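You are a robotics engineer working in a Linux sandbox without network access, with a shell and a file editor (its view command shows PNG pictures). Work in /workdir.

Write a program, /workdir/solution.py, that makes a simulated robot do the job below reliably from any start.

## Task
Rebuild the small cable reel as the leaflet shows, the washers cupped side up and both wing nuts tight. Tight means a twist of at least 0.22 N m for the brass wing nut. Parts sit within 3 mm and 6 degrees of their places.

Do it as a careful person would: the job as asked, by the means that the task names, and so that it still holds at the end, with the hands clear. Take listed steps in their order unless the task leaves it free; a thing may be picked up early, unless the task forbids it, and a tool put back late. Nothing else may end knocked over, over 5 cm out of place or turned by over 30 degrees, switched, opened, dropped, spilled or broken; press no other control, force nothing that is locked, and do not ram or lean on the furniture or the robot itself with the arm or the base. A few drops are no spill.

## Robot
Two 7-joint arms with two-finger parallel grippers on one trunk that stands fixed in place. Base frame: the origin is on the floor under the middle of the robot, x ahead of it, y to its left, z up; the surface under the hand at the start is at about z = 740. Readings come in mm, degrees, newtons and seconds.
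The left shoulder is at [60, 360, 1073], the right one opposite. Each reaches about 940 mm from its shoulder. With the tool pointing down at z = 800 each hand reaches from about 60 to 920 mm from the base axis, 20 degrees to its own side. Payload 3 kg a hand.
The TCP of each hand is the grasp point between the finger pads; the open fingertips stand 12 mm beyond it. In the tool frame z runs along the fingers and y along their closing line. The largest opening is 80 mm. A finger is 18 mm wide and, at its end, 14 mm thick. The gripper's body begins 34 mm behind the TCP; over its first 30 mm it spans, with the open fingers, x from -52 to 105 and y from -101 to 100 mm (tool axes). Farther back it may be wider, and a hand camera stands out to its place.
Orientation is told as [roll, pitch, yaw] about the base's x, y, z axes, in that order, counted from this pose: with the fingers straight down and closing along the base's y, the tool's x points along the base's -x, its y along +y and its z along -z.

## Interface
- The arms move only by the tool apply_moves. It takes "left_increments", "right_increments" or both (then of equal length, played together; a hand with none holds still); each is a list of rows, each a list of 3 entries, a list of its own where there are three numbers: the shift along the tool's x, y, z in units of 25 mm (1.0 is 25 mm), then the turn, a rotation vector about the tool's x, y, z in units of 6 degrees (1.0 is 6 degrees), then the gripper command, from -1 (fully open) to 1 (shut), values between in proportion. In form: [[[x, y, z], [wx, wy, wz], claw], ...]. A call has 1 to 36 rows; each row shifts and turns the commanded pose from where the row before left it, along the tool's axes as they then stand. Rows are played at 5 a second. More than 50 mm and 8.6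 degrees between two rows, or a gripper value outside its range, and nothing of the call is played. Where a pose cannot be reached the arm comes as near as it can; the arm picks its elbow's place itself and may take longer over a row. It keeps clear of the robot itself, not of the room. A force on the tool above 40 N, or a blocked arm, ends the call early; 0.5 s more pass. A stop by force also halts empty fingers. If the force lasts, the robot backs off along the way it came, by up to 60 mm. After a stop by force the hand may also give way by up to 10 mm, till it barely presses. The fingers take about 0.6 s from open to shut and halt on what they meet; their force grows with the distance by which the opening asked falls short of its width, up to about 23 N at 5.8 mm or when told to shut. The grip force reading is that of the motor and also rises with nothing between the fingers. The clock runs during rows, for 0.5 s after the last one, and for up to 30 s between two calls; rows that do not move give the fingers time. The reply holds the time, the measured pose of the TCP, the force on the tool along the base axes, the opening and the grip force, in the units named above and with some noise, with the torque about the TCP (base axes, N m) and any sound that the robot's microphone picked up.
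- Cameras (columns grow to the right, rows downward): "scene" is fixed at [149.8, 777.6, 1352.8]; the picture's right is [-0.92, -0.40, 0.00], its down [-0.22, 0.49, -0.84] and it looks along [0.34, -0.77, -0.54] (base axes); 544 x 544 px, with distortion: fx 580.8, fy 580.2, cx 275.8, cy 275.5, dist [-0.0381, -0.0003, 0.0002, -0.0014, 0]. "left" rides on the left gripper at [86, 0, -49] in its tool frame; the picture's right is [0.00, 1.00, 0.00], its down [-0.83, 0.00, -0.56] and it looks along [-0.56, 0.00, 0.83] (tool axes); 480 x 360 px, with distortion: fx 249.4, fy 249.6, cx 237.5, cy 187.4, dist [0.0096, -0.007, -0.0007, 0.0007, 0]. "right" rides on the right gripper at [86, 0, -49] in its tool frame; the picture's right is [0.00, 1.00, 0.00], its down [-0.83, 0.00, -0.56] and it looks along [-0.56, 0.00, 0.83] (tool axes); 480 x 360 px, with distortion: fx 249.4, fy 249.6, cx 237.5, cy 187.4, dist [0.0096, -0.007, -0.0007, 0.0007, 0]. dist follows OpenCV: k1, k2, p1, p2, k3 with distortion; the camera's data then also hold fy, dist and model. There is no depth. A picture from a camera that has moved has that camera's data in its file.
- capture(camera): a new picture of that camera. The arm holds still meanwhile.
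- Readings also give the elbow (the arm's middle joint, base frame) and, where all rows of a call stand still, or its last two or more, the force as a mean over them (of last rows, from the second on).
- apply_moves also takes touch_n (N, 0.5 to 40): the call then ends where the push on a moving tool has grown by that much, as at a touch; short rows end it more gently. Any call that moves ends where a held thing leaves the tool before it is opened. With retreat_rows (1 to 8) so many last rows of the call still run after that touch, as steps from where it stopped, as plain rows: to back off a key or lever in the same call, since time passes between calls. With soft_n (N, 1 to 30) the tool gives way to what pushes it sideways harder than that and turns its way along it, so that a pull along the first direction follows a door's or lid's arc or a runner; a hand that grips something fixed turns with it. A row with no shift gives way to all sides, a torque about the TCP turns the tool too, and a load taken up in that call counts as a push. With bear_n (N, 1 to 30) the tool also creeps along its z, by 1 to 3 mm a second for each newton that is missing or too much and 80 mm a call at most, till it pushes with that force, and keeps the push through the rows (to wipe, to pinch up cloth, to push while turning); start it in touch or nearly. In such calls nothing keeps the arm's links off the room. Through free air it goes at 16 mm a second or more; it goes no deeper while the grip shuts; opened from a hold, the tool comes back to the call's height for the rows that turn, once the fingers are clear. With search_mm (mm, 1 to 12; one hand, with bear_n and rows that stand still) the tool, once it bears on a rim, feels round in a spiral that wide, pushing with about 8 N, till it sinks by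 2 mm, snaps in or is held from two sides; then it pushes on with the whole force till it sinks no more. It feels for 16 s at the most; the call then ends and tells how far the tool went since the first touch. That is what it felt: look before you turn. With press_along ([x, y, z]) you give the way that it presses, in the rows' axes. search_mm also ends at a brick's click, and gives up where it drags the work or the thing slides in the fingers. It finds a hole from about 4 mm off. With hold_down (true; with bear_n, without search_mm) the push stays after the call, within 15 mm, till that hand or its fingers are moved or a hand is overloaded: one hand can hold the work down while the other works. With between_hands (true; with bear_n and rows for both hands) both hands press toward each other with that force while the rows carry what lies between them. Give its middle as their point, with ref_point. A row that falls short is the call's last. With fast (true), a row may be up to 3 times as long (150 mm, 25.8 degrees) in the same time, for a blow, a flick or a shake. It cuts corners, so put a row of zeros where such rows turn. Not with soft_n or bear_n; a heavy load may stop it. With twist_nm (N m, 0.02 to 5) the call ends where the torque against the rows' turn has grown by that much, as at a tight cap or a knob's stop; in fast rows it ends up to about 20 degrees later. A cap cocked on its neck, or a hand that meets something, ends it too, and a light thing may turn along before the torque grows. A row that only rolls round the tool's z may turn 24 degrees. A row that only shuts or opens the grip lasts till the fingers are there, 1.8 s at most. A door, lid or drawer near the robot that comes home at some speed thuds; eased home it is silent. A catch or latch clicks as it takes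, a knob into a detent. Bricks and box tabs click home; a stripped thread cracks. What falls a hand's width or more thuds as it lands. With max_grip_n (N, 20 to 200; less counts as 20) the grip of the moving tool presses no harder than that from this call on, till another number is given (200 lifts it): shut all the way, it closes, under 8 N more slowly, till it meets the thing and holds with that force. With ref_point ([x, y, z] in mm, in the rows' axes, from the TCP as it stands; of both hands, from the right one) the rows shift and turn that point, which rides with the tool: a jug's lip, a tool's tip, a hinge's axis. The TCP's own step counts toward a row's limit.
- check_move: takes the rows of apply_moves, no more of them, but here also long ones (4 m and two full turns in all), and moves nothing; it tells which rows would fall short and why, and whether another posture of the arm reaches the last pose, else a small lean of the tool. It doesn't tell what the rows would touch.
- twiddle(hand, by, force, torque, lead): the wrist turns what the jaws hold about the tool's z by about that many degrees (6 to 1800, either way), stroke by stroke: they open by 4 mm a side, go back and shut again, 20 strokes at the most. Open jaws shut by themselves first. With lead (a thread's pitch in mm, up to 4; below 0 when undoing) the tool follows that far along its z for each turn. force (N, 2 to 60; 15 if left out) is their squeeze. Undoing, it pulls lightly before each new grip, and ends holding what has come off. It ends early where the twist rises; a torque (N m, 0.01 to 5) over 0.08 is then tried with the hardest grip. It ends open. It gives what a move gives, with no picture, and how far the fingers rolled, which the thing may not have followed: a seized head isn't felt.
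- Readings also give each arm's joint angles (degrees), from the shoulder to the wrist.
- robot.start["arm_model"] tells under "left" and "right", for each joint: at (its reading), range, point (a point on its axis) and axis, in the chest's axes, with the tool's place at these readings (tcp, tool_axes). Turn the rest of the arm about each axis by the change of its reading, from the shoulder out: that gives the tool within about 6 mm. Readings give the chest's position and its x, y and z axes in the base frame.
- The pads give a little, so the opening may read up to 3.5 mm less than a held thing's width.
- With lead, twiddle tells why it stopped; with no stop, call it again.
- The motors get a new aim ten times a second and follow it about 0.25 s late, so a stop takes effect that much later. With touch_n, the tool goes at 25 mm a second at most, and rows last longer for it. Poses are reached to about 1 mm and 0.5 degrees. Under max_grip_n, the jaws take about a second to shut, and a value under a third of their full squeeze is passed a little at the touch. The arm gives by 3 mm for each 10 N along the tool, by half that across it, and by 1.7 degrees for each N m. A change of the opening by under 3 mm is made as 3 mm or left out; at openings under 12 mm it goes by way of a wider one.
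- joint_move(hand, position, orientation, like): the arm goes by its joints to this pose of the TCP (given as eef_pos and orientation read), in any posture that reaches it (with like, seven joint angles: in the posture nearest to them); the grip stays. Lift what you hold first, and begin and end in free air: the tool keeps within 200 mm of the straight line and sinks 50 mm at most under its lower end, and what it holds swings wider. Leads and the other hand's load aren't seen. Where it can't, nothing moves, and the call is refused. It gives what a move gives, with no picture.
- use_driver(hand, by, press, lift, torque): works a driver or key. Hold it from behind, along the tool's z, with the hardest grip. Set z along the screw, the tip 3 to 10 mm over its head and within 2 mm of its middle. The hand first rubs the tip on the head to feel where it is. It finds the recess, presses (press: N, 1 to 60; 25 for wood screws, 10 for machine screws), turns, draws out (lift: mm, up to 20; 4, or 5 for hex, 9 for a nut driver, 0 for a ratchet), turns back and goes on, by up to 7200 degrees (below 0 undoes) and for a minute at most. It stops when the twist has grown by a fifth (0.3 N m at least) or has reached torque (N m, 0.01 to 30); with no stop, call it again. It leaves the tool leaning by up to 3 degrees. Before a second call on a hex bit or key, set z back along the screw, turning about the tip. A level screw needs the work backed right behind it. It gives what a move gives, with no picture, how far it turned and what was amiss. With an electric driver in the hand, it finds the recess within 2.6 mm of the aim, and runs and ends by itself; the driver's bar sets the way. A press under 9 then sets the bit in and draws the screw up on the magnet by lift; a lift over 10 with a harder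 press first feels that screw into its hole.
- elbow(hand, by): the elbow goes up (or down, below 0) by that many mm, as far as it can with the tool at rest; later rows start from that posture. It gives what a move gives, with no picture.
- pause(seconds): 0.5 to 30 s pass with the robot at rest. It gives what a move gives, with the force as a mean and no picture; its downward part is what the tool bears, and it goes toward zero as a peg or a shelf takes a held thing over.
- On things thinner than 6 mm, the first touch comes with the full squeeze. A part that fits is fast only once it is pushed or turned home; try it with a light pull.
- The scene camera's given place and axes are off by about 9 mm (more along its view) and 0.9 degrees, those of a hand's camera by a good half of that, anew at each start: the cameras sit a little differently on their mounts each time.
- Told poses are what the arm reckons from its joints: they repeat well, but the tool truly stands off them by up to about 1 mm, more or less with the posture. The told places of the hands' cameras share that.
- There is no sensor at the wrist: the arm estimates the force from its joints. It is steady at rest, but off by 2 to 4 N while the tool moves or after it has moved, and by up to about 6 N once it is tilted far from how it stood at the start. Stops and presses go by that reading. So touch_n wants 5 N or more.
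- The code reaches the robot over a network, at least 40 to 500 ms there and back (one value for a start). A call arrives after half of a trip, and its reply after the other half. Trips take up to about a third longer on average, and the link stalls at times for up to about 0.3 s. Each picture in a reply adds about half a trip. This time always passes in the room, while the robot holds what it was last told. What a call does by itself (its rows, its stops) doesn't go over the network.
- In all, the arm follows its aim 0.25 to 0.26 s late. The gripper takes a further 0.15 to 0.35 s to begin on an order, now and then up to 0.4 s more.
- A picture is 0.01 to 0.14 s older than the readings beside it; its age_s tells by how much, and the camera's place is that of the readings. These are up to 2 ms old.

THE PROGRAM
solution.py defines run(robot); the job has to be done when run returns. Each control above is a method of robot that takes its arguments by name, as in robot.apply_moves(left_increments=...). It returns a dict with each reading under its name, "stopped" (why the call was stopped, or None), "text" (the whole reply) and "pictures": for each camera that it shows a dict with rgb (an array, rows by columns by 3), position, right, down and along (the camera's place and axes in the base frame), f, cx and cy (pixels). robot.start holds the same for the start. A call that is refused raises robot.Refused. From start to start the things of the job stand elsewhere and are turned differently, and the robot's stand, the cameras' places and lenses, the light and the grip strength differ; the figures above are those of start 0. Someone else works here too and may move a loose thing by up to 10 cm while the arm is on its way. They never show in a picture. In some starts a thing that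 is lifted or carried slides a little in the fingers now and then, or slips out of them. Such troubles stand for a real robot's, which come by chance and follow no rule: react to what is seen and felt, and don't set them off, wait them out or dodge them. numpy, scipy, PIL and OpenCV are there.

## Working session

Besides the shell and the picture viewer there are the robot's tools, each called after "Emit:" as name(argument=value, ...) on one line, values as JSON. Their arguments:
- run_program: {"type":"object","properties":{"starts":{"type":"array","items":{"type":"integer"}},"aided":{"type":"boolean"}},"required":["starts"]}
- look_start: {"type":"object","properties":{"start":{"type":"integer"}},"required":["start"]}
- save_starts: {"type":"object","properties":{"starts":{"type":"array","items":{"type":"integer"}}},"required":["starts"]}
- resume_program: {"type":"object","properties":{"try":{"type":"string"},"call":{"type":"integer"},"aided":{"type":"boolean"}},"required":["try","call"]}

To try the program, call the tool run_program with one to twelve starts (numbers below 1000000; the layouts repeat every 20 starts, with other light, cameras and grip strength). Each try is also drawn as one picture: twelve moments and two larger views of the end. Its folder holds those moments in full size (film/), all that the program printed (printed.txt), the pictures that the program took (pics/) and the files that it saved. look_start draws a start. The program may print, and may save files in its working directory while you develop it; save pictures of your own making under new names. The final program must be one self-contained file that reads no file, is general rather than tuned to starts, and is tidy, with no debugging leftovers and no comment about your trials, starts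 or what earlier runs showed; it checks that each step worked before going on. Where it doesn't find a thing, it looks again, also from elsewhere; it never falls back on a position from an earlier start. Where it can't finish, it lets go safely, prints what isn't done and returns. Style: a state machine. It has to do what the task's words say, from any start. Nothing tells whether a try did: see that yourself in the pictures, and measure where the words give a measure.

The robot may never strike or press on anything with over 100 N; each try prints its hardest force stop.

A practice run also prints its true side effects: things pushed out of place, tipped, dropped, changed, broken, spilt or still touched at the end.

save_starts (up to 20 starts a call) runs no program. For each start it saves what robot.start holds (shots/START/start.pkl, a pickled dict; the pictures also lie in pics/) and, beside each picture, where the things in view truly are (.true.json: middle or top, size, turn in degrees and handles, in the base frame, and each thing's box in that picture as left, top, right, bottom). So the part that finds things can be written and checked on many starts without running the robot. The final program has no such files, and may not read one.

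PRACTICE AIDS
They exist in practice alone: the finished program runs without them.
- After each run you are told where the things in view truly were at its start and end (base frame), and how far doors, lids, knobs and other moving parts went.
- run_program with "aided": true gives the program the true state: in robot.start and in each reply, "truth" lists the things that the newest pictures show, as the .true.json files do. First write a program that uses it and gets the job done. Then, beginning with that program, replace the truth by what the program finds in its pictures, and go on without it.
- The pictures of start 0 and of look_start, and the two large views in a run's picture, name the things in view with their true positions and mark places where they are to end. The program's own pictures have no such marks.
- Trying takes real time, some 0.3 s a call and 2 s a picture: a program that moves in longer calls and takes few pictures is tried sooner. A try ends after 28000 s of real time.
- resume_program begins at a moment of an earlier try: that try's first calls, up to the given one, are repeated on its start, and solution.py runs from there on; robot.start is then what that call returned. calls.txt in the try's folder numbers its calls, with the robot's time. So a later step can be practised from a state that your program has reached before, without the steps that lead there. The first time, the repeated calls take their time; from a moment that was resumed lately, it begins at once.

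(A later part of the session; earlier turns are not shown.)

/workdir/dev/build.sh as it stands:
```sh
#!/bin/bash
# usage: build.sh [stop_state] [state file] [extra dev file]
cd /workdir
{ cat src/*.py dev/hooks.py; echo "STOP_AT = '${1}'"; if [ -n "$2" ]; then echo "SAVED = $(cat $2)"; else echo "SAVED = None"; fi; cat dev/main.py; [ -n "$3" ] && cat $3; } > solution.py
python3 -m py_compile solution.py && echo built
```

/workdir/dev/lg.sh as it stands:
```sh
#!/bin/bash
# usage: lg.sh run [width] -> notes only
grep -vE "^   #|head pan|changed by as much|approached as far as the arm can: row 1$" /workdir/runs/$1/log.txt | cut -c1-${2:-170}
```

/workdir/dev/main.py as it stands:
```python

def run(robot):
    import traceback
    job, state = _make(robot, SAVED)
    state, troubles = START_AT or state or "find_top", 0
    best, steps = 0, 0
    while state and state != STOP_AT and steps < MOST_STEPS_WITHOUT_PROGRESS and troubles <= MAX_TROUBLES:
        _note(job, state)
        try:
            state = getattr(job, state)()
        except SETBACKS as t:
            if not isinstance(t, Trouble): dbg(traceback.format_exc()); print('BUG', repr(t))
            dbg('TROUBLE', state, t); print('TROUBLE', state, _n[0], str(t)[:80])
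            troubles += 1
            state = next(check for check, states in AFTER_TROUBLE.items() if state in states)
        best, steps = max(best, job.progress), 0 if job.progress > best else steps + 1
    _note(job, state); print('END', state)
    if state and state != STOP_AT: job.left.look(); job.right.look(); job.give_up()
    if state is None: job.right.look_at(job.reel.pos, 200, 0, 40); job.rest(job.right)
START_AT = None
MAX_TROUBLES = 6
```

```bash
cd /workdir; cat src/f_top.py src/g_washers.py
```

```text
    # ------------------------------------------------------------ top flange

    def plan_top(self, start, ends):
        """The best way to carry the flange to one of these poses: its cost, the hands' poses on the flange, and that pose."""
        sink = 8.0 if start.pos[2] > LOOSE_FACE - 15.0 else -2.0

        def cost(hand, grip, end):
            tools = [start @ grip, end @ grip]
            lifted = [tool.raised(TOP_TRAVEL - flange.pos[2]) for tool, flange in zip(tools, (start, end))]
            outline = tools[0].out([(105, 25, -40), (105, -25, -40), (35, 100, -40), (35, -100, -40), (35, 60, -40), (35, -60, -40)])
            crowding = max(0.0, 92.0 - np.linalg.norm(outline[:, :2] - self.base.pos[:2], axis=1).min())
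            swing = hand.angles_for(tools[1])[2] - hand.angles_for(tools[0])[2]
            wound = abs(swing - wrap(end.yaw - start.yaw)) > 90
            return hand.strain(*tools, *lifted) + 6.0 * crowding + 1000.0 * wound

        def choices(hand, middle, end):
            for direction in range(0, 360, 6):
                if all(abs(wrap(flange.yaw + direction - middle)) <= 80 for flange in (start, end)):
                    grips = [(rim_grip(direction, lean, sink), bother) for lean, bother in RIM_LEANS.items()]
                    yield from ((cost(hand, grip, end) + bother, direction, grip) for grip, bother in grips)

        def nearness(grips, flange):
            wrists = [flange.out(grip.backed(WRIST_BEHIND).pos)[:2] for grip in grips]
            return min(off_segment(wrists[0], SHOULDER["right"][:2], wrists[1]), off_segment(wrists[1], SHOULDER["left"][:2], wrists[0]))

        plans = []
        for end in ends:
            for left, right in itertools.product(choices(self.left, 90, end), choices(self.right, -90, end)):
                askew, grips = abs(wrap(left[1] - right[1] - 180)), (left[2], right[2])
                if askew <= 18:
                    near = min(nearness(grips, flange) for flange in (start, end))
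                    plans.append((left[0] + right[0] + 2.0 * askew + 1.5 * max(0.0, 230.0 - near), grips, end))
        return min(plans, key=lambda plan: plan[0], default=(math.inf, None, None))

    @property
    def top_is_over_reel(self):
        return norm(self.top.pos[:2] - self.base.pos[:2]) < FLANGE_RADIUS

    def plan_carry(self):
        """The hands' poses on the flange and where to take it.

        That is onto the reel or, if that is too awkward, round on its stand first. From a wrong place on the reel it goes back to its stand.
        """
        if self.top_is_over_reel:
            ends = [Pose(at_height(self.stand, LOOSE_FACE), yaw=self.top.yaw + swing) for swing in (-60, -30, 0, 30, 60)]
            return self.plan_top(Pose(self.top.pos, yaw=self.top.yaw), ends)[1:]
        seats = (self.reel, self.reel.turned(180))
        cost, grips, end = self.plan_top(self.top, seats)
        for swing in (-50, -25, 25, 50) if cost > 90.0 else ():
            first = self.plan_top(self.top, [self.top.turned(swing)])
            worst = max(first[0], self.plan_top(self.top.turned(swing), seats)[0]) + 40.0
            if worst < cost:
                cost, grips, end = worst, *first[1:]
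        dbg("  top plan", cost, end in seats, [heading((self.top @ g).pos - self.top.pos) for g in grips], [180 - g.tilt for g in grips], wrap(end.yaw - self.top.yaw))
        return grips, end

    def sight_top(self, view, guess, freedom):
        top, share = fit(Flange(holes=True), [view], guess, freedom, (8, 5, 3, 2, 1.5))
        dbg("  top seen", top.pos - guess.pos, rotvec_of(top.axes @ guess.axes.T), round(share, 2))
        if share < 0.5:
            raise Trouble("the top flange is not where it should be")
        return top

    def take_top(self):
        hands = (self.left, self.right)
        grips, end = self.plan_carry()
        pair = Pair(hands, grips, Pose(at_height(self.top.pos, TOP_TRAVEL + 20), yaw=self.top.yaw), 12.0, 180 * round(wrap(end.yaw - self.reel.yaw) / 180))
        for hand, tool in reversed(list(zip(hands, pair.tools(pair.aim, pair.spread)))):
            hand.set_gap(80)
            hand.travel(tool, tool.pos[2] + 30)
        seen = [self.sight_top(hand.look(), self.top, (6, 6, 4, 3, 3, 4) if self.top_is_over_reel else (6, 6, 1, 0, 0, 4)) for hand in hands]
        pair.grips = [grip.raised(top.axes[2, :2] @ grip.pos[:2]) for grip, top in zip(grips, seen)]
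        self.top, self.pair = between(*seen), pair
        pair.go(self.top.at(pair.aim.pos[2]), self.top.raised(25), step=25)
        pair.go(pair.led(self.top), step=5, touch_n=8)
        pair.go(pair.led(self.top), spread=1.0, step=4)
        pair.go(pair.led(self.top), spread=-5.0, step=2)
        pair.go(pair.aim.raised(15), step=5)
        dbg("  squeeze", pair.squeeze)
        if pair.squeeze < 2.0:
            raise Trouble("the flange is not between the hands")
        if norm(end.pos - self.reel.pos) < 1.0:
            return "set_top"
        self.top = end
        return "check_top"

    def set_top(self):
        pair = self.pair

        def seat(rise):
            return self.reel.raised(rise).turned(pair.half_turn)

        tips = BOLT_LENGTH - STAVE_BODY
        pair.go(pair.aim.at(TOP_TRAVEL), seat(0).at(TOP_TRAVEL), seat(tips + 8))
        dbg("  squeeze", pair.squeeze)
        if pair.squeeze < 2.0:
            raise Trouble("the flange has left the hands")
        hidden = [block(pair.flange, (-100, -100, -13), (100, 100, 1))]
        sightings = [fit(Drum(), [hand.look()], self.base, (6, 6, 2, 0, 0, 4), (8, 5, 3, 2, 1.5), hidden) for hand in pair.hands]
        dbg("  base seen", [(base.pos - self.base.pos, round(base.yaw - self.base.yaw, 2), round(share, 2)) for base, share in sightings])
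        if min(share for _, share in sightings) < 0.4:
            raise Trouble("the reel is not where it was")
        self.base = between(*[base for base, _ in sightings]).at(self.base.pos[2])
        for rise in (tips + 4, tips + 3):
            pair.go(pair.led(seat(rise)), step=4)
        squeeze = pair.squeeze
        pair.carry(pair.led(seat(tips - 7)), step=2)
        dbg("  lag", pair.flange.pos - seat(tips - 7).pos, squeeze, pair.squeeze)
        if pair.flange.pos[2] > seat(tips - 4.5).pos[2] or pair.squeeze < squeeze - 1.5:
            pair.go(pair.aim.raised(15), step=4)
            raise Trouble("the flange does not go over the bolts")
        pair.carry(pair.led(seat(14)), step=4)
        pair.carry(pair.led(seat(-2)), step=2)
        dbg("  lag", pair.flange.pos - seat(0).pos, [hand.read("ft_force") for hand in pair.hands])
        self.draw_reel_nearer()
        self.let_go_of_top()
        seen = [self.sight_top(hand.look(), seat(0), (3, 3, 3, 2, 2, 2)) for hand in pair.hands]
        if np.mean([top.pos[2] for top in seen]) > self.reel.pos[2] + 2.0:
            raise Trouble("the flange is not down on the staves")
        self.top_on = True
        self.rest(self.left)
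        return "find_washer"

    def draw_reel_nearer(self):
        """Slides the reel a little toward the right arm, if that would not get round its bolts."""
        beyond = norm((self.base.pos - SHOULDER["right"])[:2]) + BOLT_OFFSET - SCREWING_REACH
        if beyond > 0:
            before = self.pair.flange.pos
            self.pair.carry(self.pair.aim.shifted(-min(beyond, MOST_SLIDE) * toward(self.right.bearing(before))), step=4)
            self.base = self.base.shifted(at_height(self.pair.flange.pos - before, 0))

    def let_go_of_top(self):
        pair, self.pair = self.pair, None
        pair.carry(pair.aim.raised(2), spread=12, step=3)
        pair.go(pair.aim.at(TOP_TRAVEL + 30), step=20)

    def put_top_back(self):
        pair = self.pair
        if pair and pair.squeeze > 1.2:
            pair.go(pair.aim.at(TOP_TRAVEL), self.top.at(TOP_TRAVEL), self.top.raised(12))
            pair.carry(pair.led(self.top.raised(-2)), step=2)
        if pair:
            self.let_go_of_top()

    def check_top(self):
        self.put_top_back()
        for hand in (self.left, self.right):
            self.rest(hand)
        view = self.right.look_at(self.reel.pos, 280, self.right.bearing(self.reel.pos), 15)
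        top = find_flange(view, self.reel.raised(5), 200.0) or find_flange(view, self.reel.raised(22), 200.0, tilt=6.0)
        if top is None:
            top, view = self.locate_top()
            view = self.right.look_at(top.pos, 240, self.right.bearing(top.pos), 15)
            top = fit(Flange(), [view], top, (6, 6, 6, 0, 0, 4))[0]
        self.top = along_holes([view], top)
        dbg("  top located", self.top.pos - self.reel.pos, self.top.yaw)
        if not self.top_is_over_reel:
            self.rest(self.right)
            return "check_staves"
        if self.top.pos[2] > self.reel.pos[2] + 2.0:
            self.rest(self.right)
            return "take_top"
        self.top_on = True
        return "find_washer"

    # ------------------------------------------------------------ washers

    def searching(self):
        """Views of the flange board, which is found anew, and then of the other places where a small part may lie."""
        hand = self.right
        middle = self.tray.out((-30, 0, 0)) if self.tray else at_height(self.stand, BOARD_FACE) - (70, 0, 0)
        for distance in (330, 440):
            view = hand.look_at(middle, distance, hand.bearing(middle), 15, CLEAR_HEIGHT + 10)
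            tray = find_board(view, middle, 260.0)
            if tray:
                self.tray = max((tray, tray.turned(180)), key=lambda side: stand_likeness(view, side, self.stand))
                self.stand = self.stand_top
                break
        if self.tray is None:
            raise Trouble("the flange board is not to be seen")
        yield view
        for shift, yaw in (((0, -90, 0), 0), ((0, -90, 0), 70), ((140, -130, 0), 0), ((-90, -130, 0), 0), ((0, 110, 0), 40), ((60, -420, 0), 0)):
            target = self.base.pos + shift
            yield hand.look_at(target, 360, hand.bearing(target) + yaw, 10, CLEAR_HEIGHT + 10)

    def go_over(self, hand, tool):
        """Goes to the pose at a height at which the hand clears what is on the way."""
        relief, start, end = self.relief(), hand.angles, hand.angles_for(tool)
        height = max(hand.pos[2], tool.pos[2])
        way = [Pose(at_height(hand.pos + part * (tool.pos - hand.pos), height), tool_axes(start + part * (end - start))) for part in np.linspace(0, 1, 25)]
        hand.travel(tool, height + max(0.0, 30.0 - min(relief.room(pose, hand.gap, 40.0) for pose in way)))

    def tipping_plans(self, pitch, offset):
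        """Ways to hold the thing over the stand with the hand tipped, that far from the middle toward the hand.

        Tipped in line with the forearm the wrist would flip over, so it is rather tipped across it.
        """
        for yaw in range(70, 191, 10):
            axes = tool_axes((0, pitch, self.right.bearing(self.stand_top) + yaw))
            yield 0.5 * abs(yaw - 110), Pose(self.stand_top - offset * at_height(axes[:, 2], 0) - axes @ self.held.pos, axes)

    def lower_onto_stand(self, plans, footing, outline):
        """Sets the footing of the held thing on the stand, by the best of the plans; each is a cost and a tool pose."""
        hand, relief = self.right, self.relief()
        plans = [(cost, tool.raised(self.stand_top[2] - (tool @ self.held).out(footing)[:, 2].min())) for cost, tool in plans]
        plans.sort(key=lambda plan: plan[0] + hand.strain(plan[1]) - 8.0 * min(0.0, relief.room(plan[1], hand.gap, hand.gap + 14)))
        for cost, tool in plans[:12]:
            dbg("  put", cost, tool.pos, hand.angles_for(tool), hand.stretch(tool), relief.room(tool, hand.gap, hand.gap + 14))
            tool = tool.raised(-min(0.0, relief.above((tool @ self.held).out(outline)), relief.room(tool, hand.gap)))
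            upright = Pose(tool.pos + 50 * UP, tool_axes((0, 0, hand.angles_for(tool)[2])))
            if hand.reaches(upright, tool.raised(50), tool):
                break
        else:
            raise Trouble("the hand cannot set the part on the stand")
        self.go_over(hand, upright)
        hand.go(tool.raised(50))
        hand.raise_elbow()
        hand.steer(tool.raised(18))
        hand.feel(tool.raised(-2), 1.5, 5.0)
        dbg("  down", hand.true_pos - tool.pos)
        place = hand.tool @ self.held
        self.release(hand, 15.0)
        hand.go(hand.aim.raised(60), step=15)
        return place

    def put_down(self):
        """Lays a small part that cannot be placed as it is held on the stand, to be taken anew."""
        bulk = lattice((-12, 12), (-12, 12), (-2, 2))
        self.lower_onto_stand(self.tipping_plans(0.0, 0.0), bulk, bulk)
        return "check_small_parts"

    def shove(self, points):
        """Pushes a small part that cannot be taken as it lies, with the shut fingers, to where it has more room."""
        hand, relief = self.right, self.relief(*self.beside)
        middle, (bottom, top) = points.mean(0), np.percentile(points[:, 2], (0, 100))
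        plans = []
        for angle, flip, aside in itertools.product(range(0, 360, 15), (0, 180), (0, -10, 10)):
            way = 28.0 * toward(angle)
            behind = FINGER_WIDTH / 2 + 4.0 - ((points - middle) @ toward(angle)).min()
            start = Pose(at_height(middle - behind * toward(angle) + aside * toward(angle + 90), top + FINGERTIP), tool_axes((0, 0, angle + flip)))
            sink = min(top - bottom - 3.0, *(relief.room(start.shifted(part * way), 0.0) - 1.5 for part in np.linspace(0, 1.2, 7)))
            crowding = np.mean([relief.above((middle + way + radius * toward(side))[None]) < middle[2] - bottom - 3.0 for radius in (20, 35) for side in range(0, 360, 20)])
            fall = max(0.0, relief.above((middle + way)[None]) - (middle[2] - bottom))
            cost = -2 * min(sink, 6.0) - 3 * relief.freedom(points + 2 * UP, way) + 30 * crowding + fall + 0.3 * abs(aside) + 0.2 * hand.strain(start)
            plans.append((cost, start.raised(-sink), 1.2 * way))
        cost, start, way = min(plans, key=lambda plan: plan[0])
        dbg("  shove", cost, start.pos, start.yaw, way, top + FINGERTIP - start.pos[2])
        hand.open_to(0)
        self.go_over(hand, start.raised(30))
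        hand.steer(start.raised(15))
        if hand.feel(start, 3.0, 5.0):
            hand.feel(start.shifted(way), 3.0, 8.0)
            hand.go(hand.aim.shifted(-0.15 * way))
        hand.go(hand.aim.raised(30))
        return "check_small_parts"

    def check_small_parts(self):
        self.back_off(self.right)
        view = self.locate_reel(self.right)
        if self.held:
            errand, self.errand = self.errand, "put_down"
            return errand
        self.nuts_on = [k for k in (0, 1) if k in self.nuts_tight or has_nut(view, self.bolt_tip(k))]
        self.washers_on = [k for k in (0, 1) if k in self.nuts_on or self.has_washer(view, k)]
        dbg("  on", self.washers_on, self.nuts_on)
        if len(self.washers_on) == 2 and len(self.nuts_on) < 2 and self.spot_nut(view, FLANGE_RADIUS):
            return "take_nut"
        return self.next_small_part()

    def next_small_part(self):
        if len(self.washers_on) < 2:
            return "find_washer"
        if set(self.nuts_on) - set(self.nuts_tight):
            return "run_down"
        return "find_nut" if len(self.nuts_on) < 2 else "tighten"

    def washer_seat(self, number):
        return Pose(self.bolt_tip(number) - 12 * UP)

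    def has_washer(self, view, number):
        place = self.washer_seat(number)
        washer, share = fit(Washer(), [view], place, (2, 2, 2, 4, 4, 0), (5, 3, 2, 1.5), bolt_blocks(self.base))
        dbg("  washer placed", washer.pos - place.pos, washer.tilt, share)
        return share > 0.55 and norm(washer.pos - place.pos) < 4.0

    def find_washer(self):
        for view in self.searching():
            levels = (BOARD_FACE + 8, self.stand_top[2] + 5, self.reel.pos[2] + 5)
            washers = [washer for z in levels for washer in find_washers(view, view.on_level(view.centre, z), 220.0)]
            washers = [washer for washer in washers if all(norm(washer.pos - self.washer_seat(k).pos) > 20.0 for k in self.washers_on)]
            dbg("  washers", [w.pos for w in washers])
            if washers:
                washers.sort(key=lambda washer: norm(washer.pos - self.base.pos))
                self.place, self.beside = washers[-1].pos, [disc(washer.pos, WASHER_RADIUS) for washer in washers[:-1]]
                return "take_washer"
        raise Trouble("no washer is to be seen")

    def washer_grip(self, washer):
        relief, width, easy = self.relief(*self.beside), 2 * WASHER_RADIUS, self.right.easy_yaw(washer.pos)
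        grips = []
        for yaw in range(-135, 136, 15):
            tool = Pose(washer.pos + 4.0 * UP, tool_axes((0, 0, easy + yaw)))
            rise = max(0.0, -relief.room(tool, width, width + 10))
            hidden = relief.hidden(tool.raised(40 + rise), disc(washer.pos, WASHER_RADIUS))
            grips.append((self.right.strain(tool) + 0.05 * abs(yaw) + 10.0 * rise + 3.0 * max(0, hidden - 3), tool.raised(rise), rise))
        cost, tool, rise = min(grips, key=lambda grip: grip[0])
        dbg("  washer grip", cost, rise, tool.yaw)
        if rise > 8.0:
            raise Trouble("there is no room to take the washer")
        return tool, rise > 0

    def take_washer(self):
        hand = self.right
        tool, _ = self.washer_grip(Pose(self.place))
        hand.set_gap(2 * WASHER_RADIUS + 10)
        hand.travel(tool.raised(40), CLEAR_HEIGHT)
        washer, share = fit(Washer(), [hand.look()], Pose(self.place), (5, 5, 5, 2, 2, 0), (12, 6, 3, 2, 1.5))
        dbg("  washer seen", washer.pos, washer.tilt, share)
        if share < 0.55:
            raise Trouble("the washer is not where it was")
        tool, grounded = self.washer_grip(washer)
        hand.go(tool.at(hand.pos[2]))
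        hand.steer(tool.raised(14))
        hand.feel(tool.raised(-2.0 * grounded), 2.0, 5.0)
        self.grip(hand, washer, 2 * WASHER_RADIUS, "set_washer")
        hand.go(hand.aim.raised(25), step=10)
        return "set_washer"

    def sight_held_washer(self, view):
        if not self.sight_held(view, Washer(), (2, 2, 2, 4, 4, 0), 0.5):
            raise Trouble("the washer is not to be seen in the fingers")

    def tip_washer(self):
        """Tips a washer that lies hollow side down in the fingers, against the stand's edge."""
        hand, relief = self.right, self.relief()
        reach, sink = 11.5, 12.5
        tools = [Pose(self.stand_top + (STAND_RADIUS + reach) * toward(yaw), tool_axes((0, 0, yaw))) for yaw in range(0, 360, 10)]
        tools = [Pose(tool.pos - tool.axes @ self.held.pos, tool.axes) for tool in tools]
        tool = min(tools, key=lambda tool: hand.strain(tool) - min(10.0, relief.room(tool.raised(-sink), hand.gap)))
        self.go_over(hand, tool.raised(20))
        hand.steer(tool.raised(8))
        hand.feel(tool.raised(-sink), 2.0, 20.0)
        tipped = math.degrees(math.atan2(tool.pos[2] - hand.true_pos[2], reach))
        dbg("  flip", hand.true_pos, hand.read("ft_force"), tipped)
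        self.held, self.errand = Pose(self.held.pos, turn(pitch=tipped) @ self.held.axes), "flip_washer"
        hand.go(hand.aim.raised(30), step=10)
        return "flip_washer"

    def flip_washer(self):
        """Tips the washer on past upright, and lets it fall over on the stand."""
        rim = disc((0, 0, 0), WASHER_RADIUS)
        self.lower_onto_stand(self.tipping_plans(STEEPEST_PITCH, -10.0), rim, rim)
        return "find_washer"

    def sight_reel(self, view, blocks=()):
        blocks = [*blocks, *bolt_blocks(self.base), *[block(Pose(self.bolt_tip(k)), (-18, -18, -17), (18, 18, -11)) for k in self.washers_on]]
        seen, share = fit(Flange(), [view], self.reel, (6, 6, 1, 0, 0, 4), (14, 8, 4, 2, 1.5), blocks)
        dbg("  reel seen", seen.pos - self.reel.pos, wrap(seen.yaw - self.reel.yaw), share)
        if share < 0.55:
            raise Trouble("the reel is not where it was")
        self.base = seen.raised(-REEL_HEIGHT)

    def over_bolt(self, number, rise, yaw):
        """The tool pose that holds the thing level, its origin that far above the bolt's tip."""
        axes = tool_axes((0, 0, yaw))
        up = axes @ self.held.axes[:, 2]
        axes = spin(np.degrees(np.cross(up, UP))) @ axes
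        return Pose(self.bolt_tip(number) + rise * UP - axes @ self.held.pos, axes)

    def set_washer(self):
        hand, number = self.right, min({0, 1} - set(self.washers_on))
        view = hand.look()
        self.sight_held_washer(view)
        if not is_hollow_up(view, view.tool @ self.held):
            return "tip_washer"
        yaw = hand.bearing(self.base.pos) + 15
        self.go_over(hand, self.over_bolt(number, 40, yaw))
        view = hand.look()
        self.sight_held_washer(view)
        self.sight_reel(view, [block(view.tool @ self.held, (-19, -19, -5), (19, 19, 1))])
        hand.steer(self.over_bolt(number, 16, yaw))
        self.slip_over(hand, lambda rise: self.over_bolt(number, rise, yaw), 7.0, -5.0, -7.0, 5.0)
        self.release(hand)
        hand.go(hand.aim.raised(45), step=15)
        if not self.has_washer(hand.look(), number):
            raise Trouble("the washer does not lie round its bolt")
        self.washers_on.append(number)
        return self.next_small_part()
```

```bash
cd /workdir; cat src/h_nuts.py; for r in 056_start82 056_start95 056_start96; do echo == $r; grep -E "STATE|TROUBLE" runs/$r/log.txt | tail -22 | cut -c1-120; done
```

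```text
    # ------------------------------------------------------------ wing nuts

    def round_nuts(self, numbers):
        """Solids that take in the nuts on these bolts, however they are turned."""
        return [np.vstack([disc(self.bolt_tip(k) + rise * UP, radius) for rise, radius in ((-15, 11.0), (-4, 21.0), (12, 21.0))]) for k in numbers]

    def spot_nut(self, view, within=math.inf):
        """Notes where the view shows a loose wing nut no farther than that from the reel's middle, and what lies beside it."""
        relief = self.relief()
        places = [relief.hit(view, pixel, 8.0) for pixel, _ in brass_patches(view, 40, known=self.round_nuts(self.nuts_on))]
        places = [p for p in places if norm((p - self.base.pos)[:2]) < within and p[0] < self.base.pos[0] + 260.0]
        dbg("  nuts", places)
        if places:
            places.sort(key=lambda p: norm(p - self.stand_top))
            self.place, self.beside = places[0], [disc(p + 14 * UP, NUT_SPAN / 2) for p in places[1:]]
        return bool(places)

    def find_nut(self):
        if not any(map(self.spot_nut, self.searching())):
            raise Trouble("no wing nut is to be seen")
        return "take_nut"

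    def close_views(self, place):
        """Two views of a wing nut from different sides, from where little of it is hidden."""
        hand, relief, tools = self.right, self.relief(), {}
        for yaw in range(-135, 136, 30):
            tools[yaw] = hand.viewpoint(place, 150, hand.easy_yaw(place) + yaw, 30)
            while relief.room(tools[yaw], hand.gap) < 10.0:
                tools[yaw] = tools[yaw].shifted(-10.0 * tools[yaw].axes @ CAMERA_AXIS)
        costs = {yaw: relief.hidden(tool, disc(place, 15.0)) + 0.02 * abs(yaw) + 0.1 * max(0.0, hand.stretch(tool) - EASY_STRETCH) for yaw, tool in tools.items()}
        pairs = [(a, b) for a, b in itertools.combinations(tools, 2) if 60 <= b - a <= 120]
        for yaw in min(pairs, key=lambda pair: costs[pair[0]] + costs[pair[1]] + 0.1 * abs(pair[1] - pair[0] - 90) + 0.01 * abs(sum(pair))):
            self.go_over(hand, tools[yaw])
            yield hand.look()

    def silhouettes(self, views, place, level):
        """What the views show of the brass at this place, without the tips of the bolts and the nuts that sit elsewhere."""
        tips = [np.vstack([disc(self.bolt_tip(k) - depth * UP, 4.5) for depth in (0, 4)]) for k in (0, 1)]
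        others = self.round_nuts(k for k in self.nuts_on if norm(self.bolt_tip(k) - place) > 10.0)
        return [Silhouette(view, place, 30.0, level, others).without(tips + others) for view in views]

    def sits_on_bolt(self, nut, number):
        offset = nut.pos - self.bolt_tip(number)
        return nut.tilt < 20.0 and norm(offset[:2]) < 5.0 and offset[2] < -4.5

    def nut_grips(self, nut):
        """Ways to take the nut from above: cost, tool pose, width, opening, how far the fingers reach past it, and the next state."""
        hand, relief = self.right, self.relief(*self.beside)
        tips = ((-NUT_SPAN / 2, 0, WING_TIP_HEIGHT), (NUT_SPAN / 2, 0, WING_TIP_HEIGHT))
        leans = (0, -8, -14, -20, -26) if nut.tilt > 12 else (0,)
        ways = [(tips, 9.0, offset, roll, lean, 2 * abs(offset) + 10 * (1 - roll)) for offset in (0, -4, 4) for roll in (1.0, 0.5, 0.0) for lean in leans]
        if 70 < nut.tilt < 105:
            ways += [(((0, 0, 0), (0, 0, 16.5)), spare, 0, 0.0, 0, 36 - spare) for spare in (16.0, 11.0)]
        if nut.tilt > 30:
            ways += [(((side * 20.3, 0, 14.2), (side * 12.0, 0, 20.4)), 9.0, 0, 0.0, 0, 45) for side in (-1, 1)]
        for (ends, spare, offset, roll, lean, bother), flip in itertools.product(ways, (90, -90)):
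            a, b = nut.out(ends)
            axes = tool_axes((0, 0, heading(b - a) + flip))
            along = (b - a) @ axes
            axes = axes @ turn(roll=np.clip(roll * math.degrees(math.atan(along[2] / along[1])), -35, 35)) @ turn(pitch=lean)
            width, askew = np.abs((b - a) @ axes)[1:]
            deepest = Pose((a + b) / 2, axes) @ Pose((offset, 0, askew / 2 + 10.0 - FINGERTIP))
            depth = next((d for d in np.arange(10.0, 1.9, -0.5) if relief.room(deepest.backed(10.0 - d), width, width + spare) >= 0), None)
            if depth is None:
                continue
            errand, pitch = "lay_nut", upright_pitch(nut.axes[:, 2] @ axes)
            if ends is tips and -20 < pitch < STEEPEST_PITCH + 26:
                errand = "set_nut" if nut.tilt < 12 else "stand_nut"
                bother += 0.8 * max(0.0, pitch - STEEPEST_PITCH - 10)
            tool = deepest.backed(10.0 - depth)
            cost = bother + 70 * (errand == "lay_nut") + 0.2 * abs(lean) + 2 * askew - 6 * min(depth, 6.0) + hand.strain(tool)
            yield cost, tool, width, width + spare, depth, errand

    def take_nut(self):
        hand = self.right
        nuts = find_nuts(self.silhouettes(list(self.close_views(self.place)), self.place, BRASS))
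        self.nuts_on = [k for k in (0, 1) if k in self.nuts_on or any(self.sits_on_bolt(nut, k) for nut in nuts)]
        nuts = [nut for nut in nuts if not any(self.sits_on_bolt(nut, k) for k in (0, 1))]
        if not nuts:
            return self.next_small_part()
        nut = max(nuts, key=lambda nut: nut.out(NUT_MIDDLE)[2] - 0.1 * norm(nut.pos - self.place))
        self.beside = self.beside + nut_parts(*(other for other in nuts if other is not nut))
        grips = list(self.nut_grips(nut))
        if not grips:
            return self.shove(nut.out(np.vstack(NUT_PARTS)))
        cost, tool, width, opening, depth, errand = min(grips, key=lambda grip: grip[0])
        dbg("  nut grip", cost, tool.pos, 180 - tool.tilt, width, depth, errand)
        hand.set_gap(opening)
        self.go_over(hand, tool.backed(32))
        seen = self.sight_nut_again(nut)
        tool = tool.shifted(at_height(seen.out(NUT_MIDDLE) - nut.out(NUT_MIDDLE), 0))
        hand.steer(tool.backed(depth + 16))
        hand.sink(tool.backed(-1.0 if depth < 5 else 0.7), 2.0, 5.0)
        dbg("  down", hand.true_pos - tool.pos)
        if hand.true_pos[2] > tool.pos[2] + max(2.5, depth - 1.5):
            raise Trouble("the fingers met something over the wing nut")
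        self.grip(hand, seen, width, errand)
        dbg("  gap", hand.gap)
        hand.go(hand.aim.backed(10), hand.aim.backed(10).raised(15), step=10)
        return errand

    def sight_nut_again(self, nut):
        """The nut's pose as seen from just above it, if it shows clearly from there."""
        with suppress(Trouble):
            seen, misfit = fit_nut([Silhouette(self.right.look(), nut.out(NUT_MIDDLE), 10.0)], nut, (1, 1, 1, 2, 2, 2))
            dbg("  nut seen", seen.pos - nut.pos, misfit)
            nut = seen if misfit < 0.2 else nut
        return nut

    def sight_held_nut(self, view):
        """Corrects the nut's place in the hand, if enough of it shows. Upright, it can only have slid down or toward a finger."""
        guess = view.tool @ self.held
        if view.hand.gap < 3.0:
            raise Trouble("the wing nut has left the fingers")
        if self.width > NUT_SPAN - 5.0:
            nut, misfit = fit_nut([Silhouette(view, guess.out(NUT_MIDDLE), 20.0)], guess, (2, 2, 2, 8, 8, 8) if guess.tilt > 12 else (1, 0.02, 3, 1, 1, 1))
            held = view.tool.inverse() @ nut
            dbg("  held nut", held.pos, held.axes[:, 2], held.axes[:, 0], misfit)
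            if misfit < 0.35:
                self.held = held

    def lay_nut(self):
        """Lays the nut on the stand with its lower wing over the edge, where the fingers get at the tips of both wings."""
        hand, relief = self.right, self.relief()
        self.sight_held_nut(hand.look())
        bore = TOOL_DOWN @ self.held.axes[:, 2]
        axes = spin(np.cross(bore, UP) / norm(np.cross(bore, UP)) * np.clip(-math.degrees(math.asin(bore[2])), -30, 30)) @ TOOL_DOWN
        plans = []
        for yaw in range(0, 360, 10):
            tool = Pose((0, 0, 0), turn(yaw=yaw) @ axes)
            nut = tool @ self.held
            wing = -np.sign(nut.axes[2, 0]) * nut.axes[:, 0]
            tool = tool.shifted(self.stand_top + (STAND_RADIUS - 12.5) * toward(heading(wing)) + 8 * UP - nut.out((0, 0, 14)))
            down = -np.sign(nut.axes[2, 1]) * nut.axes[:, 1]
            regrip = np.c_[nut.axes[:, 2], np.cross(down, nut.axes[:, 2]), down] @ turn(pitch=-20)
            regrip = Pose((tool @ self.held).out((0, 0, WING_TIP_HEIGHT)), regrip)
            plans.append((2 * hand.strain(regrip) + max(0.0, -5.0 - relief.room(regrip, 50.0)), tool))
        return self.put_nut_on_stand(plans)

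    def put_nut_on_stand(self, plans):
        self.place = self.lower_onto_stand(plans, NUT_PARTS[0], np.vstack(NUT_PARTS)).out(NUT_MIDDLE)
        return "take_nut"

    def stand_nut(self):
        self.sight_held_nut(self.right.look())
        return self.put_nut_on_stand(self.tipping_plans(min(STEEPEST_PITCH, upright_pitch(self.held.axes[:, 2])), 20.0))

    def set_nut(self):
        hand, number = self.right, min({0, 1} - set(self.nuts_on))
        yaw = hand.easy_yaw(self.base.pos) + 15
        self.held = Pose(self.held.pos, [[0, 1, 0], [1, 0, 0], [0, 0, -1]])
        self.sight_held_nut(hand.look())
        self.go_over(hand, self.over_bolt(number, 28, yaw))
        view = hand.look()
        self.sight_held_nut(view)
        self.sight_reel(view, [block(view.tool @ self.held, (-20, -9, -1), (20, 9, 22))])
        hand.steer(self.over_bolt(number, 12, yaw))
        self.slip_over(hand, lambda rise: self.over_bolt(number, rise, yaw), 3.0, -5.0, -9.0, 5.0)
        dbg("  nut off", (hand.tool @ self.held).pos - self.bolt_tip(number))
        self.release(hand, 14.0)
        self.nuts_on.append(number)
        return "run_down"

    def sight_nut_on_bolt(self, number):
        """Where the nut is on its bolt, and which way its wings point; None if it does not plainly sit there."""
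        self.right.set_gap(NUT_SPAN + 14)
        views = list(self.close_views(self.bolt_tip(number)))
        self.sight_reel(views[1])
        tip = self.bolt_tip(number)
        silhouettes = self.silhouettes(views, tip, PALE_BRASS)
        guess = min((Pose(tip - 13 * UP, yaw=yaw) for yaw in range(0, 180, 15)), key=partial(nut_misfit, silhouettes))
        nut, misfit = fit_nut(silhouettes, guess, (1, 1, 5, 1, 1, 20))
        dbg("  nut on bolt", nut.pos - tip, nut.tilt, nut.yaw, wrap(nut.yaw - self.base.yaw, 180), misfit)
        return Pose(at_height((tip + nut.pos) / 2, nut.pos[2]), yaw=nut.yaw) if misfit < 0.3 and self.sits_on_bolt(nut, number) else None

    def clamp_nut(self, hand, foot, yaw):
        """Takes the nut by its barrel, so that the fingers' edges drive the wings."""
        tool = Pose(foot + (FINGERTIP + 6.5) * UP, tool_axes((0, 0, yaw)))
        hand.go(tool)
        hand.steer(tool)
        hand.open_to(0)
        if abs(hand.gap - 14.5) > 3:
            raise Trouble("the fingers are not on the nut's barrel")

    def reel_swing(self, hand):
        """Keeps track of the reel while the hand is at a nut; gives how far it has turned along since the last look."""
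        seen, share = fit(Flange(), [hand.look()], self.reel, (4, 4, 0.5, 0, 0, 6), (14, 8, 4, 2, 1.5), [block(self.reel, (-55, -21, 0), (55, 21, 24))])
        dbg("  swing", seen.pos - self.reel.pos, wrap(seen.yaw - self.reel.yaw), share)
        if share < 0.4:
            raise Trouble("the reel has slipped")
        swing, self.base = wrap(self.base.yaw - seen.yaw), seen.at(self.base.pos[2])
        return swing

    def spin_nut(self, hand, end, step):
        """Turns the nut on to the end, that far between two looks, and keeps the reel from straying; False if it takes the reel along."""
        while hand.angles[2] > end + 1:
            swing, stray = min(step, hand.angles[2] - end), (self.base.pos - self.home)[:2]
            back = -np.clip(norm(stray) - MOST_SLIDE, 0.0, 1.5 * swing / 180) * toward(heading(stray))
            hand.go(hand.aim.turned(swing / 2).shifted(back / 2), hand.aim.turned(swing).shifted(back - THREAD_LEAD * swing / 360 * UP))
            self.idle_twists.append(hand.read("torque")[2])
            if self.reel_swing(hand) > 6.0:
                return False
        return True

    def twist_home(self, hand, end):
        """Turns the nut on in short steps and presses the reel on the table meanwhile; True if it gets tight.

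        The press is straight down, and lighter than what makes the fingers slide down the barrel.
        A nut that drags the pressed reel round with it is tight, whatever the arm feels.
        """
        press = hand.read("ft_force") + np.clip(0.5 * hand.read("grasp_force"), 11.0, 18.0) * UP
        lowest = hand.true_pos[2] - 1.6

        def twist_after(swing):
            hand.go(hand.aim.shifted((hand.read("ft_force") - press) / ARM_STIFFNESS).turned(swing))
            dbg("  twist", swing, hand.read("torque")[2] - np.median(self.idle_twists), hand.read("ft_force") - press, hand.true_pos[2] - lowest)
            return hand.read("torque")[2] - np.median(self.idle_twists)

        twists, swings, tight = [twist_after(0), twist_after(0)], [0.0], False
        self.reel_swing(hand)
        while not tight and hand.angles[2] > end + 1 and hand.true_pos[2] > lowest:
            twists.append(twist_after(4 if twists[-1] > SNUG_TWIST else 8))
            swings.append(self.reel_swing(hand) if twists[-1] > SNUG_TWIST else 0.0)
            tight = np.median(twists[-3:]) >= FIRM_TWIST or (sum(swings[-2:]) > 3.0 and np.mean(twists[-2:]) > TIGHT_TWIST)
        for _ in range(3):
            if twists[-1] > SNUG_TWIST:
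                twists.append(twist_after(-1.5))
        hand.go(hand.aim.at(hand.true_pos[2]))
        return tight

    def screw(self, number, nut, runs_freely):
        """Turns the nut, half a turn at a time, till it is tight."""
        hand = self.right
        easy, yaw, seat = hand.easy_yaw(nut.pos), nut.yaw + 5, self.base.pos[2] + NUT_SEAT
        offset, slack = at_height(nut.pos - self.bolt_tip(number), 0), nut.pos[2] - seat
        for stroke in range(24):
            start = easy + 65 + wrap(yaw - easy - 65, 180)
            end = max(start - 180, easy - 145)
            foot = at_height(self.bolt_tip(number) + offset, seat + max(slack, 0.0))
            if stroke == 0:
                self.go_over(hand, Pose(foot + 50 * UP, tool_axes((0, 0, start))))
            self.clamp_nut(hand, foot, start)
            if runs_freely and slack > 1.7:
                runs_freely, tight = self.spin_nut(hand, end, 180 if slack > 3.0 else 30), False
            else:
                tight = self.twist_home(hand, end)
            dbg("  stroke", stroke, slack, hand.true_pos, hand.read("ft_force"), hand.read("torque")[2], hand.gap, hand.read("grasp_force"))
            hand.open_to(NUT_SPAN + 14)
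            if tight:
                hand.go(hand.aim.raised(45))
                return
            yaw = hand.angles[2]
            slack -= THREAD_LEAD * (start - yaw) / 360
        raise Trouble("the nut does not come down")

    def sight_seated_nut(self, number):
        """The pose of a nut that counts as tight; if it is not down on its washer, it no longer does."""
        nut = self.sight_nut_on_bolt(number)
        if nut is None or nut.pos[2] > self.base.pos[2] + NUT_SEAT + 1.8:
            self.nuts_tight = [k for k in self.nuts_tight if k != number]
            raise Trouble("a wing nut is not down on its washer")
        return nut

    def run_down(self):
        number = min(set(self.nuts_on) - set(self.nuts_tight))
        nut = self.sight_nut_on_bolt(number)
        if nut is None:
            self.nuts_on.remove(number)
            self.place, self.beside = self.bolt_tip(number), []
            return "take_nut"
        self.screw(number, nut, True)
        self.locate_reel(self.right)
        self.sight_seated_nut(number)
        self.nuts_tight.append(number)
        return self.next_small_part()

    def tighten(self):
        """Tries both nuts again, with the fingers clear of the washers and the reel drawn together."""
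        for number in self.nuts_tight:
            self.screw(number, self.sight_seated_nut(number), False)
        return "finish"

    def finish(self):
        self.locate_reel(self.right)
        for number in (0, 1):
            self.sight_seated_nut(number)
        self.rest(self.right)
        print("The reel is rebuilt and both wing nuts are tight.")
        return None
== 056_start82
STATE check_staves after call 145
STATE find_rack after call 150
STATE find_stave after call 153
STATE fetch_stave after call 166
STATE rack_stave after call 173
STATE find_rack after call 181
TROUBLE find_rack the left hand did not get through: out of reach
STATE check_staves after call 182
TROUBLE check_staves the left hand did not get through: out of reach
STATE check_staves after call 186
TROUBLE check_staves the left hand did not get through: out of reach
STATE check_staves after call 190
TROUBLE check_staves the left hand did not get through: out of reach
STATE check_staves after call 194
TROUBLE check_staves the left hand did not get through: out of reach
STATE check_staves after call 198
TROUBLE check_staves the left hand did not get through: out of reach
STATE check_staves after call 202
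TROUBLE check_staves the left hand did not get through: out of reach
STATE check_staves after call 206
TROUBLE check_staves the left hand did not get through: out of reach
STATE check_staves after call 210
== 056_start95
STATE rack_stave after call 113
STATE find_rack after call 121
STATE find_stave after call 123
STATE fetch_stave after call 135
STATE rack_stave after call 141
STATE find_rack after call 149
TROUBLE find_rack the left hand did not get through: out of reach
STATE check_staves after call 150
TROUBLE check_staves the left hand did not get through: out of reach
STATE check_staves after call 154
TROUBLE check_staves the left hand did not get through: out of reach
STATE check_staves after call 158
TROUBLE check_staves the left hand did not get through: out of reach
STATE check_staves after call 162
TROUBLE check_staves the left hand did not get through: out of reach
STATE check_staves after call 166
TROUBLE check_staves the left hand did not get through: out of reach
STATE check_staves after call 170
TROUBLE check_staves the left hand did not get through: out of reach
STATE check_staves after call 174
TROUBLE check_staves the left hand did not get through: out of reach
STATE check_staves after call 178
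== 056_start96
TROUBLE find_stave the left hand did not get through: out of reach
STATE check_staves after call 271
STATE find_rack after call 276
STATE find_stave after call 278
TROUBLE find_stave the left hand did not get through: out of reach
STATE check_staves after call 298
STATE find_rack after call 303
STATE find_stave after call 305
TROUBLE find_stave the left hand did not get through: out of reach
STATE check_staves after call 318
STATE find_rack after call 323
STATE find_stave after call 325
TROUBLE find_stave the left hand did not get through: out of reach
STATE check_staves after call 348
STATE find_rack after call 353
STATE find_stave after call 355
TROUBLE find_stave the left hand did not get through: out of reach
STATE check_staves after call 368
STATE find_rack after call 373
STATE find_stave after call 375
TROUBLE find_stave the left hand did not get through: out of reach
STATE check_staves after call 390
```

```bash
cd /workdir; cat > dev/final.sh <<'EOF'
#!/bin/bash
# builds the tidy final program
cd /workdir
cat src/*.py | grep -vE '^\s*dbg\(' > solution.py
python3 -m py_compile solution.py && echo final built && grep -c dbg solution.py; wc -l solution.py
EOF
chmod +x dev/final.sh; python3 -c "import pyflakes" ; which pyflakes pylint flake8 ruff; dev/build.sh take_top runs/056_start82/state181.txt; sed -n 175,185p runs/056_start82/calls.txt | cut -c1-200
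```

```text
built
175 355.0 s apply_moves
176 355.1 s capture
177 356.7 s apply_moves
178 360.0 s apply_moves
179 361.2 s apply_moves
180 363.1 s apply_moves
181 364.8 s apply_moves
182 367.3 s apply_moves
183 368.6 s apply_moves
184 369.4 s apply_moves
185 370.5 s apply_movesTraceback (most recent call last):
  File "<string>", line 1, in <module>
    import pyflakes
ModuleNotFoundError: No module named 'pyflakes'
which: no pyflakes in (/usr/local/sbin:/usr/local/bin:/usr/sbin:/usr/bin:/sbin:/bin)
which: no pylint in (/usr/local/sbin:/usr/local/bin:/usr/sbin:/usr/bin:/sbin:/bin)
which: no flake8 in (/usr/local/sbin:/usr/local/bin:/usr/sbin:/usr/bin:/sbin:/bin)
which: no ruff in (/usr/local/sbin:/usr/local/bin:/usr/sbin:/usr/bin:/sbin:/bin)
```

Emit:
resume_program(try="056_start82", call=181, aided=true)

```text
start 82: the program ran to its end; ended at 628 s after 143 calls; force stops 1, the hardest at 40 N; side effects: none; picture: runs/057_start82/film.png
truly, at the start (base frame, mm): bolted reel flange middle [451.0, 83.0, 803.0], turned -68.0 degrees; reel stave middle [422.0, 444.0, 801.0], turned 7.0 degrees; reel stave middle [430.0, 377.0, 801.0], turned 7.0 degrees; reel stave middle [438.0, 309.0, 801.0], turned 7.0 degrees; reel stave middle [541.0, 459.0, 801.0], turned 7.0 degrees; reel stave middle [549.0, 391.0, 801.0], turned 7.0 degrees; reel stave middle [557.0, 324.0, 801.0], turned 7.0 degrees; loose reel flange middle [543.0, -191.0, 790.0], turned -88.0 degrees; cupped washer middle [382.0, -115.0, 761.0], turned -88.0 degrees; cupped washer middle [385.0, -167.0, 761.0], turned -88.0 degrees; brass wing nut middle [387.0, -223.0, 762.0], turned 2.0 degrees; brass wing nut middle [442.0, -306.0, 757.0], turned -26.0 degrees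; stave board middle [489.0, 384.0, 750.0], turned -83.0 degrees; flange board middle [498.0, -192.0, 762.0], turned -88.0 degrees; leaflet middle [770.0, 56.0, 873.0], turned -88.0 degrees
truly, at the end (base frame, mm): bolted reel flange middle [451.0, 84.0, 803.0], turned -67.0 degrees; reel stave middle [430.0, 138.0, 797.0], turned -67.0 degrees; reel stave middle [416.0, 38.0, 797.0], turned 53.0 degrees; reel stave middle [509.0, 76.0, 797.0], turned 173.0 degrees; reel stave middle [394.0, 91.0, 797.0], turned -8.0 degrees; reel stave middle [487.0, 130.0, 797.0], turned -128.0 degrees; reel stave middle [473.0, 30.0, 797.0], turned -67.0 degrees; loose reel flange middle [543.0, -191.0, 790.0], turned -88.0 degrees; cupped washer middle [382.0, -115.0, 761.0], turned -88.0 degrees; cupped washer middle [385.0, -167.0, 761.0], turned -88.0 degrees; brass wing nut middle [387.0, -223.0, 762.0], turned 2.0 degrees; brass wing nut middle [442.0, -306.0, 757.0], turned -26.0 degrees; flange board middle [498.0, -192.0, 762.0], turned -88.0 degrees; leaflet middle [770.0, 56.0, 873.0], turned -88.0 degrees; stave board middle [489.0, 384.0, 750.0], turned -83.0 degrees
TROUBLE find_rack 182 the left hand did not get through: out of reach
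END take_top
```

```bash
cd /workdir; sed -n 1,22p runs/057_start82/log.txt | cut -c1-260; dev/lg.sh 057_start82 130 | grep -E "STATE|TROUBLE|>>" | head -60; grep -n "force" runs/057_start82/log.txt | head; dev/build.sh take_top runs/056_start96/state211.txt
```

```text
STATE find_rack after call 181
   #182 t367.3 apply l n27 p[427.5,327.6,1056.2] o[-1.6,57.9,-132.4] F[2.3,-1.9,1.5] T[0.14,0.23,0.15] g80.0/0.0 j[-62,-63,73,140,-164,-33,52] e[3,83,1237] 
      >> left hand out of reach, approached as far as the arm can: row 8 (row 8: joint 5, 6 at its end (1 is at the shoulder); short by 1.0 mm and 4.0 degrees)
TROUBLE find_rack the left hand did not get through: out of reach
STATE check_staves after call 182
   #183 t368.6 apply l n3 p[427.4,327.6,1056.1] o[-1.6,57.9,-132.4] F[2.3,-2.2,1.5] T[0.17,0.25,0.17] g80.0/0.1 j[-62,-63,73,140,-164,-33,52] e[3,83,1236] 
   #184 t369.4 apply l n1 p[427.4,327.6,1056.1] o[-1.6,57.9,-132.4] F[2.3,-2.0,1.5] T[0.16,0.24,0.14] g80.0/0.0 j[-62,-63,73,140,-164,-33,52] e[3,83,1236] 
   #185 t370.5 apply l n2 p[427.4,327.6,1056.1] o[-1.6,57.9,-132.4] F[2.3,-2.0,1.6] T[0.14,0.26,0.15] g80.0/0.1 j[-62,-63,73,140,-164,-33,52] e[3,83,1236] 
   #186 t371.5 apply l n2 p[427.4,327.6,1056.1] o[-1.6,57.9,-132.4] F[2.4,-1.9,1.3] T[0.15,0.26,0.14] g80.0/0.1 j[-62,-63,73,140,-164,-33,52] e[3,83,1236] 
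   #187 t376.9 joint l n0 p[608.1,311.7,1000.8] o[0.1,0.2,-132.4] F[0.5,0.0,0.8] T[0.16,0.06,-0.01] g80.0/0.1 j[-3,5,8,123,-1,52,-127] e[169,354,1381] {'hand': 'left', 'position': [607.9, 311.7, 1001.0], 'orientation': [0.0, 0.0, -132.4], 'like': [-5.0, 7.0, 0
   #188 t380.5 apply l n15 p[473.1,67.9,1002.1] o[-0.3,30.5,-35.4] F[0.4,0.8,0.2] T[-0.06,-0.14,-0.05] g80.0/0.1 j[18,16,19,106,-4,89,3] e[208,284,1354] 
   #189 capture left
   NEW 189 bolted reel flange [451.  84. 803.] -67.0 0
   NEW 189 reel stave [422. 444. 801.] 7.0 0
   NEW 189 reel stave [378. 317. 760.] -173.0 99
   NEW 189 reel stave [438. 309. 801.] 7.0 180
   NEW 189 reel stave [541. 459. 801.] 7.0 0
   NEW 189 reel stave [549. 391. 801.] 7.0 0
   NEW 189 reel stave [473.  30. 797.] -67.0 0
   NEW 189 loose reel flange [ 543. -191.  790.] -88.0 0
   NEW 189 cupped washer [ 382. -115.  761.] -88.0 0
   NEW 189 cupped washer [ 385. -167.  761.] -88.0 0
STATE find_rack after call 181
      >> left hand out of reach, approached as far as the arm can: row 8 (row 8: joint 5, 6 at its end (1 is at the shoulder); sho
TROUBLE find_rack the left hand did not get through: out of reach
STATE check_staves after call 182
STATE find_rack after call 189
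STATE find_stave after call 191
STATE fetch_stave after call 203
STATE take_stave after call 203
STATE set_stave after call 209
STATE take_stave after call 219
STATE set_stave after call 225
STATE take_stave after call 235
STATE set_stave after call 241
STATE take_stave after call 251
STATE set_stave after call 257
STATE check_staves after call 267
STATE find_rack after call 272
STATE find_stave after call 274
STATE fetch_stave after call 286
STATE rack_stave after call 293
STATE find_rack after call 301
STATE take_stave after call 303
STATE set_stave after call 309
STATE check_staves after call 319
STATE take_top after call 324
71:      >> stopped in row 15 (left hand): the force on the tool changed by as much as was asked; the commanded pose now lies on the row's line, as far along as the tool got
126:      >> stopped in row 15 (left hand): the force on the tool changed by as much as was asked; the commanded pose now lies on the row's line, as far along as the tool got
154:      >> stopped in row 14 (left hand): the force on the tool changed by as much as was asked; the commanded pose now lies on the row's line, as far along as the tool got
236:      >> stopped in row 15 (left hand): the force on the tool changed by as much as was asked; the commanded pose now lies on the row's line, as far along as the tool got
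built
```

Emit:
resume_program(try="056_start96", call=211, aided=true)

```text
start 96: the program ran to its end; ended at 741 s after 124 calls; force stops 0; side effects: none; picture: runs/058_start96/film.png
truly, at the start (base frame, mm): bolted reel flange middle [385.0, -83.0, 803.0], turned -62.0 degrees; reel stave middle [394.0, 295.0, 801.0], turned -8.0 degrees; reel stave middle [384.0, 227.0, 801.0], turned -8.0 degrees; reel stave middle [375.0, 160.0, 801.0], turned -8.0 degrees; reel stave middle [513.0, 278.0, 801.0], turned -8.0 degrees; reel stave middle [503.0, 210.0, 801.0], turned -8.0 degrees; reel stave middle [493.0, 143.0, 801.0], turned -8.0 degrees; loose reel flange middle [510.0, -349.0, 790.0], turned -89.0 degrees; cupped washer middle [351.0, -271.0, 761.0], turned -89.0 degrees; cupped washer middle [352.0, -323.0, 761.0], turned -89.0 degrees; brass wing nut middle [349.0, -445.0, 757.0], turned 157.0 degrees; brass wing nut middle [415.0, -442.0, 757.0], turned 168.0 degrees; flange board middle [465.0, -350.0, 762.0], turned -89.0 degrees; leaflet middle [733.0, -8.0, 873.0], turned -91.0 degrees; stave board middle [444.0, 219.0, 750.0], turned -98.0 degrees
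truly, at the end (base frame, mm): bolted reel flange middle [385.0, -84.0, 803.0], turned -62.0 degrees; reel stave middle [416.0, -34.0, 797.0], turned -122.0 degrees; reel stave middle [443.0, -86.0, 797.0], turned 178.0 degrees; reel stave middle [412.0, -136.0, 797.0], turned 118.0 degrees; reel stave middle [358.0, -32.0, 797.0], turned -62.0 degrees; reel stave middle [354.0, -133.0, 797.0], turned 57.0 degrees; reel stave middle [326.0, -82.0, 797.0], turned 178.0 degrees; loose reel flange middle [510.0, -349.0, 790.0], turned -89.0 degrees; cupped washer middle [351.0, -271.0, 761.0], turned -89.0 degrees; cupped washer middle [352.0, -323.0, 761.0], turned -89.0 degrees; brass wing nut middle [349.0, -445.0, 757.0], turned 157.0 degrees; brass wing nut middle [415.0, -442.0, 757.0], turned 168.0 degrees; flange board middle [465.0, -350.0, 762.0], turned -89.0 degrees; stave board middle [443.0, 219.0, 750.0], turned -98.0 degrees; leaflet middle [733.0, -8.0, 873.0], turned -91.0 degrees
TROUBLE find_stave 212 the left hand did not get through: out of reach
TROUBLE drag_stave 275 the hand met something above the stave
END take_top
```

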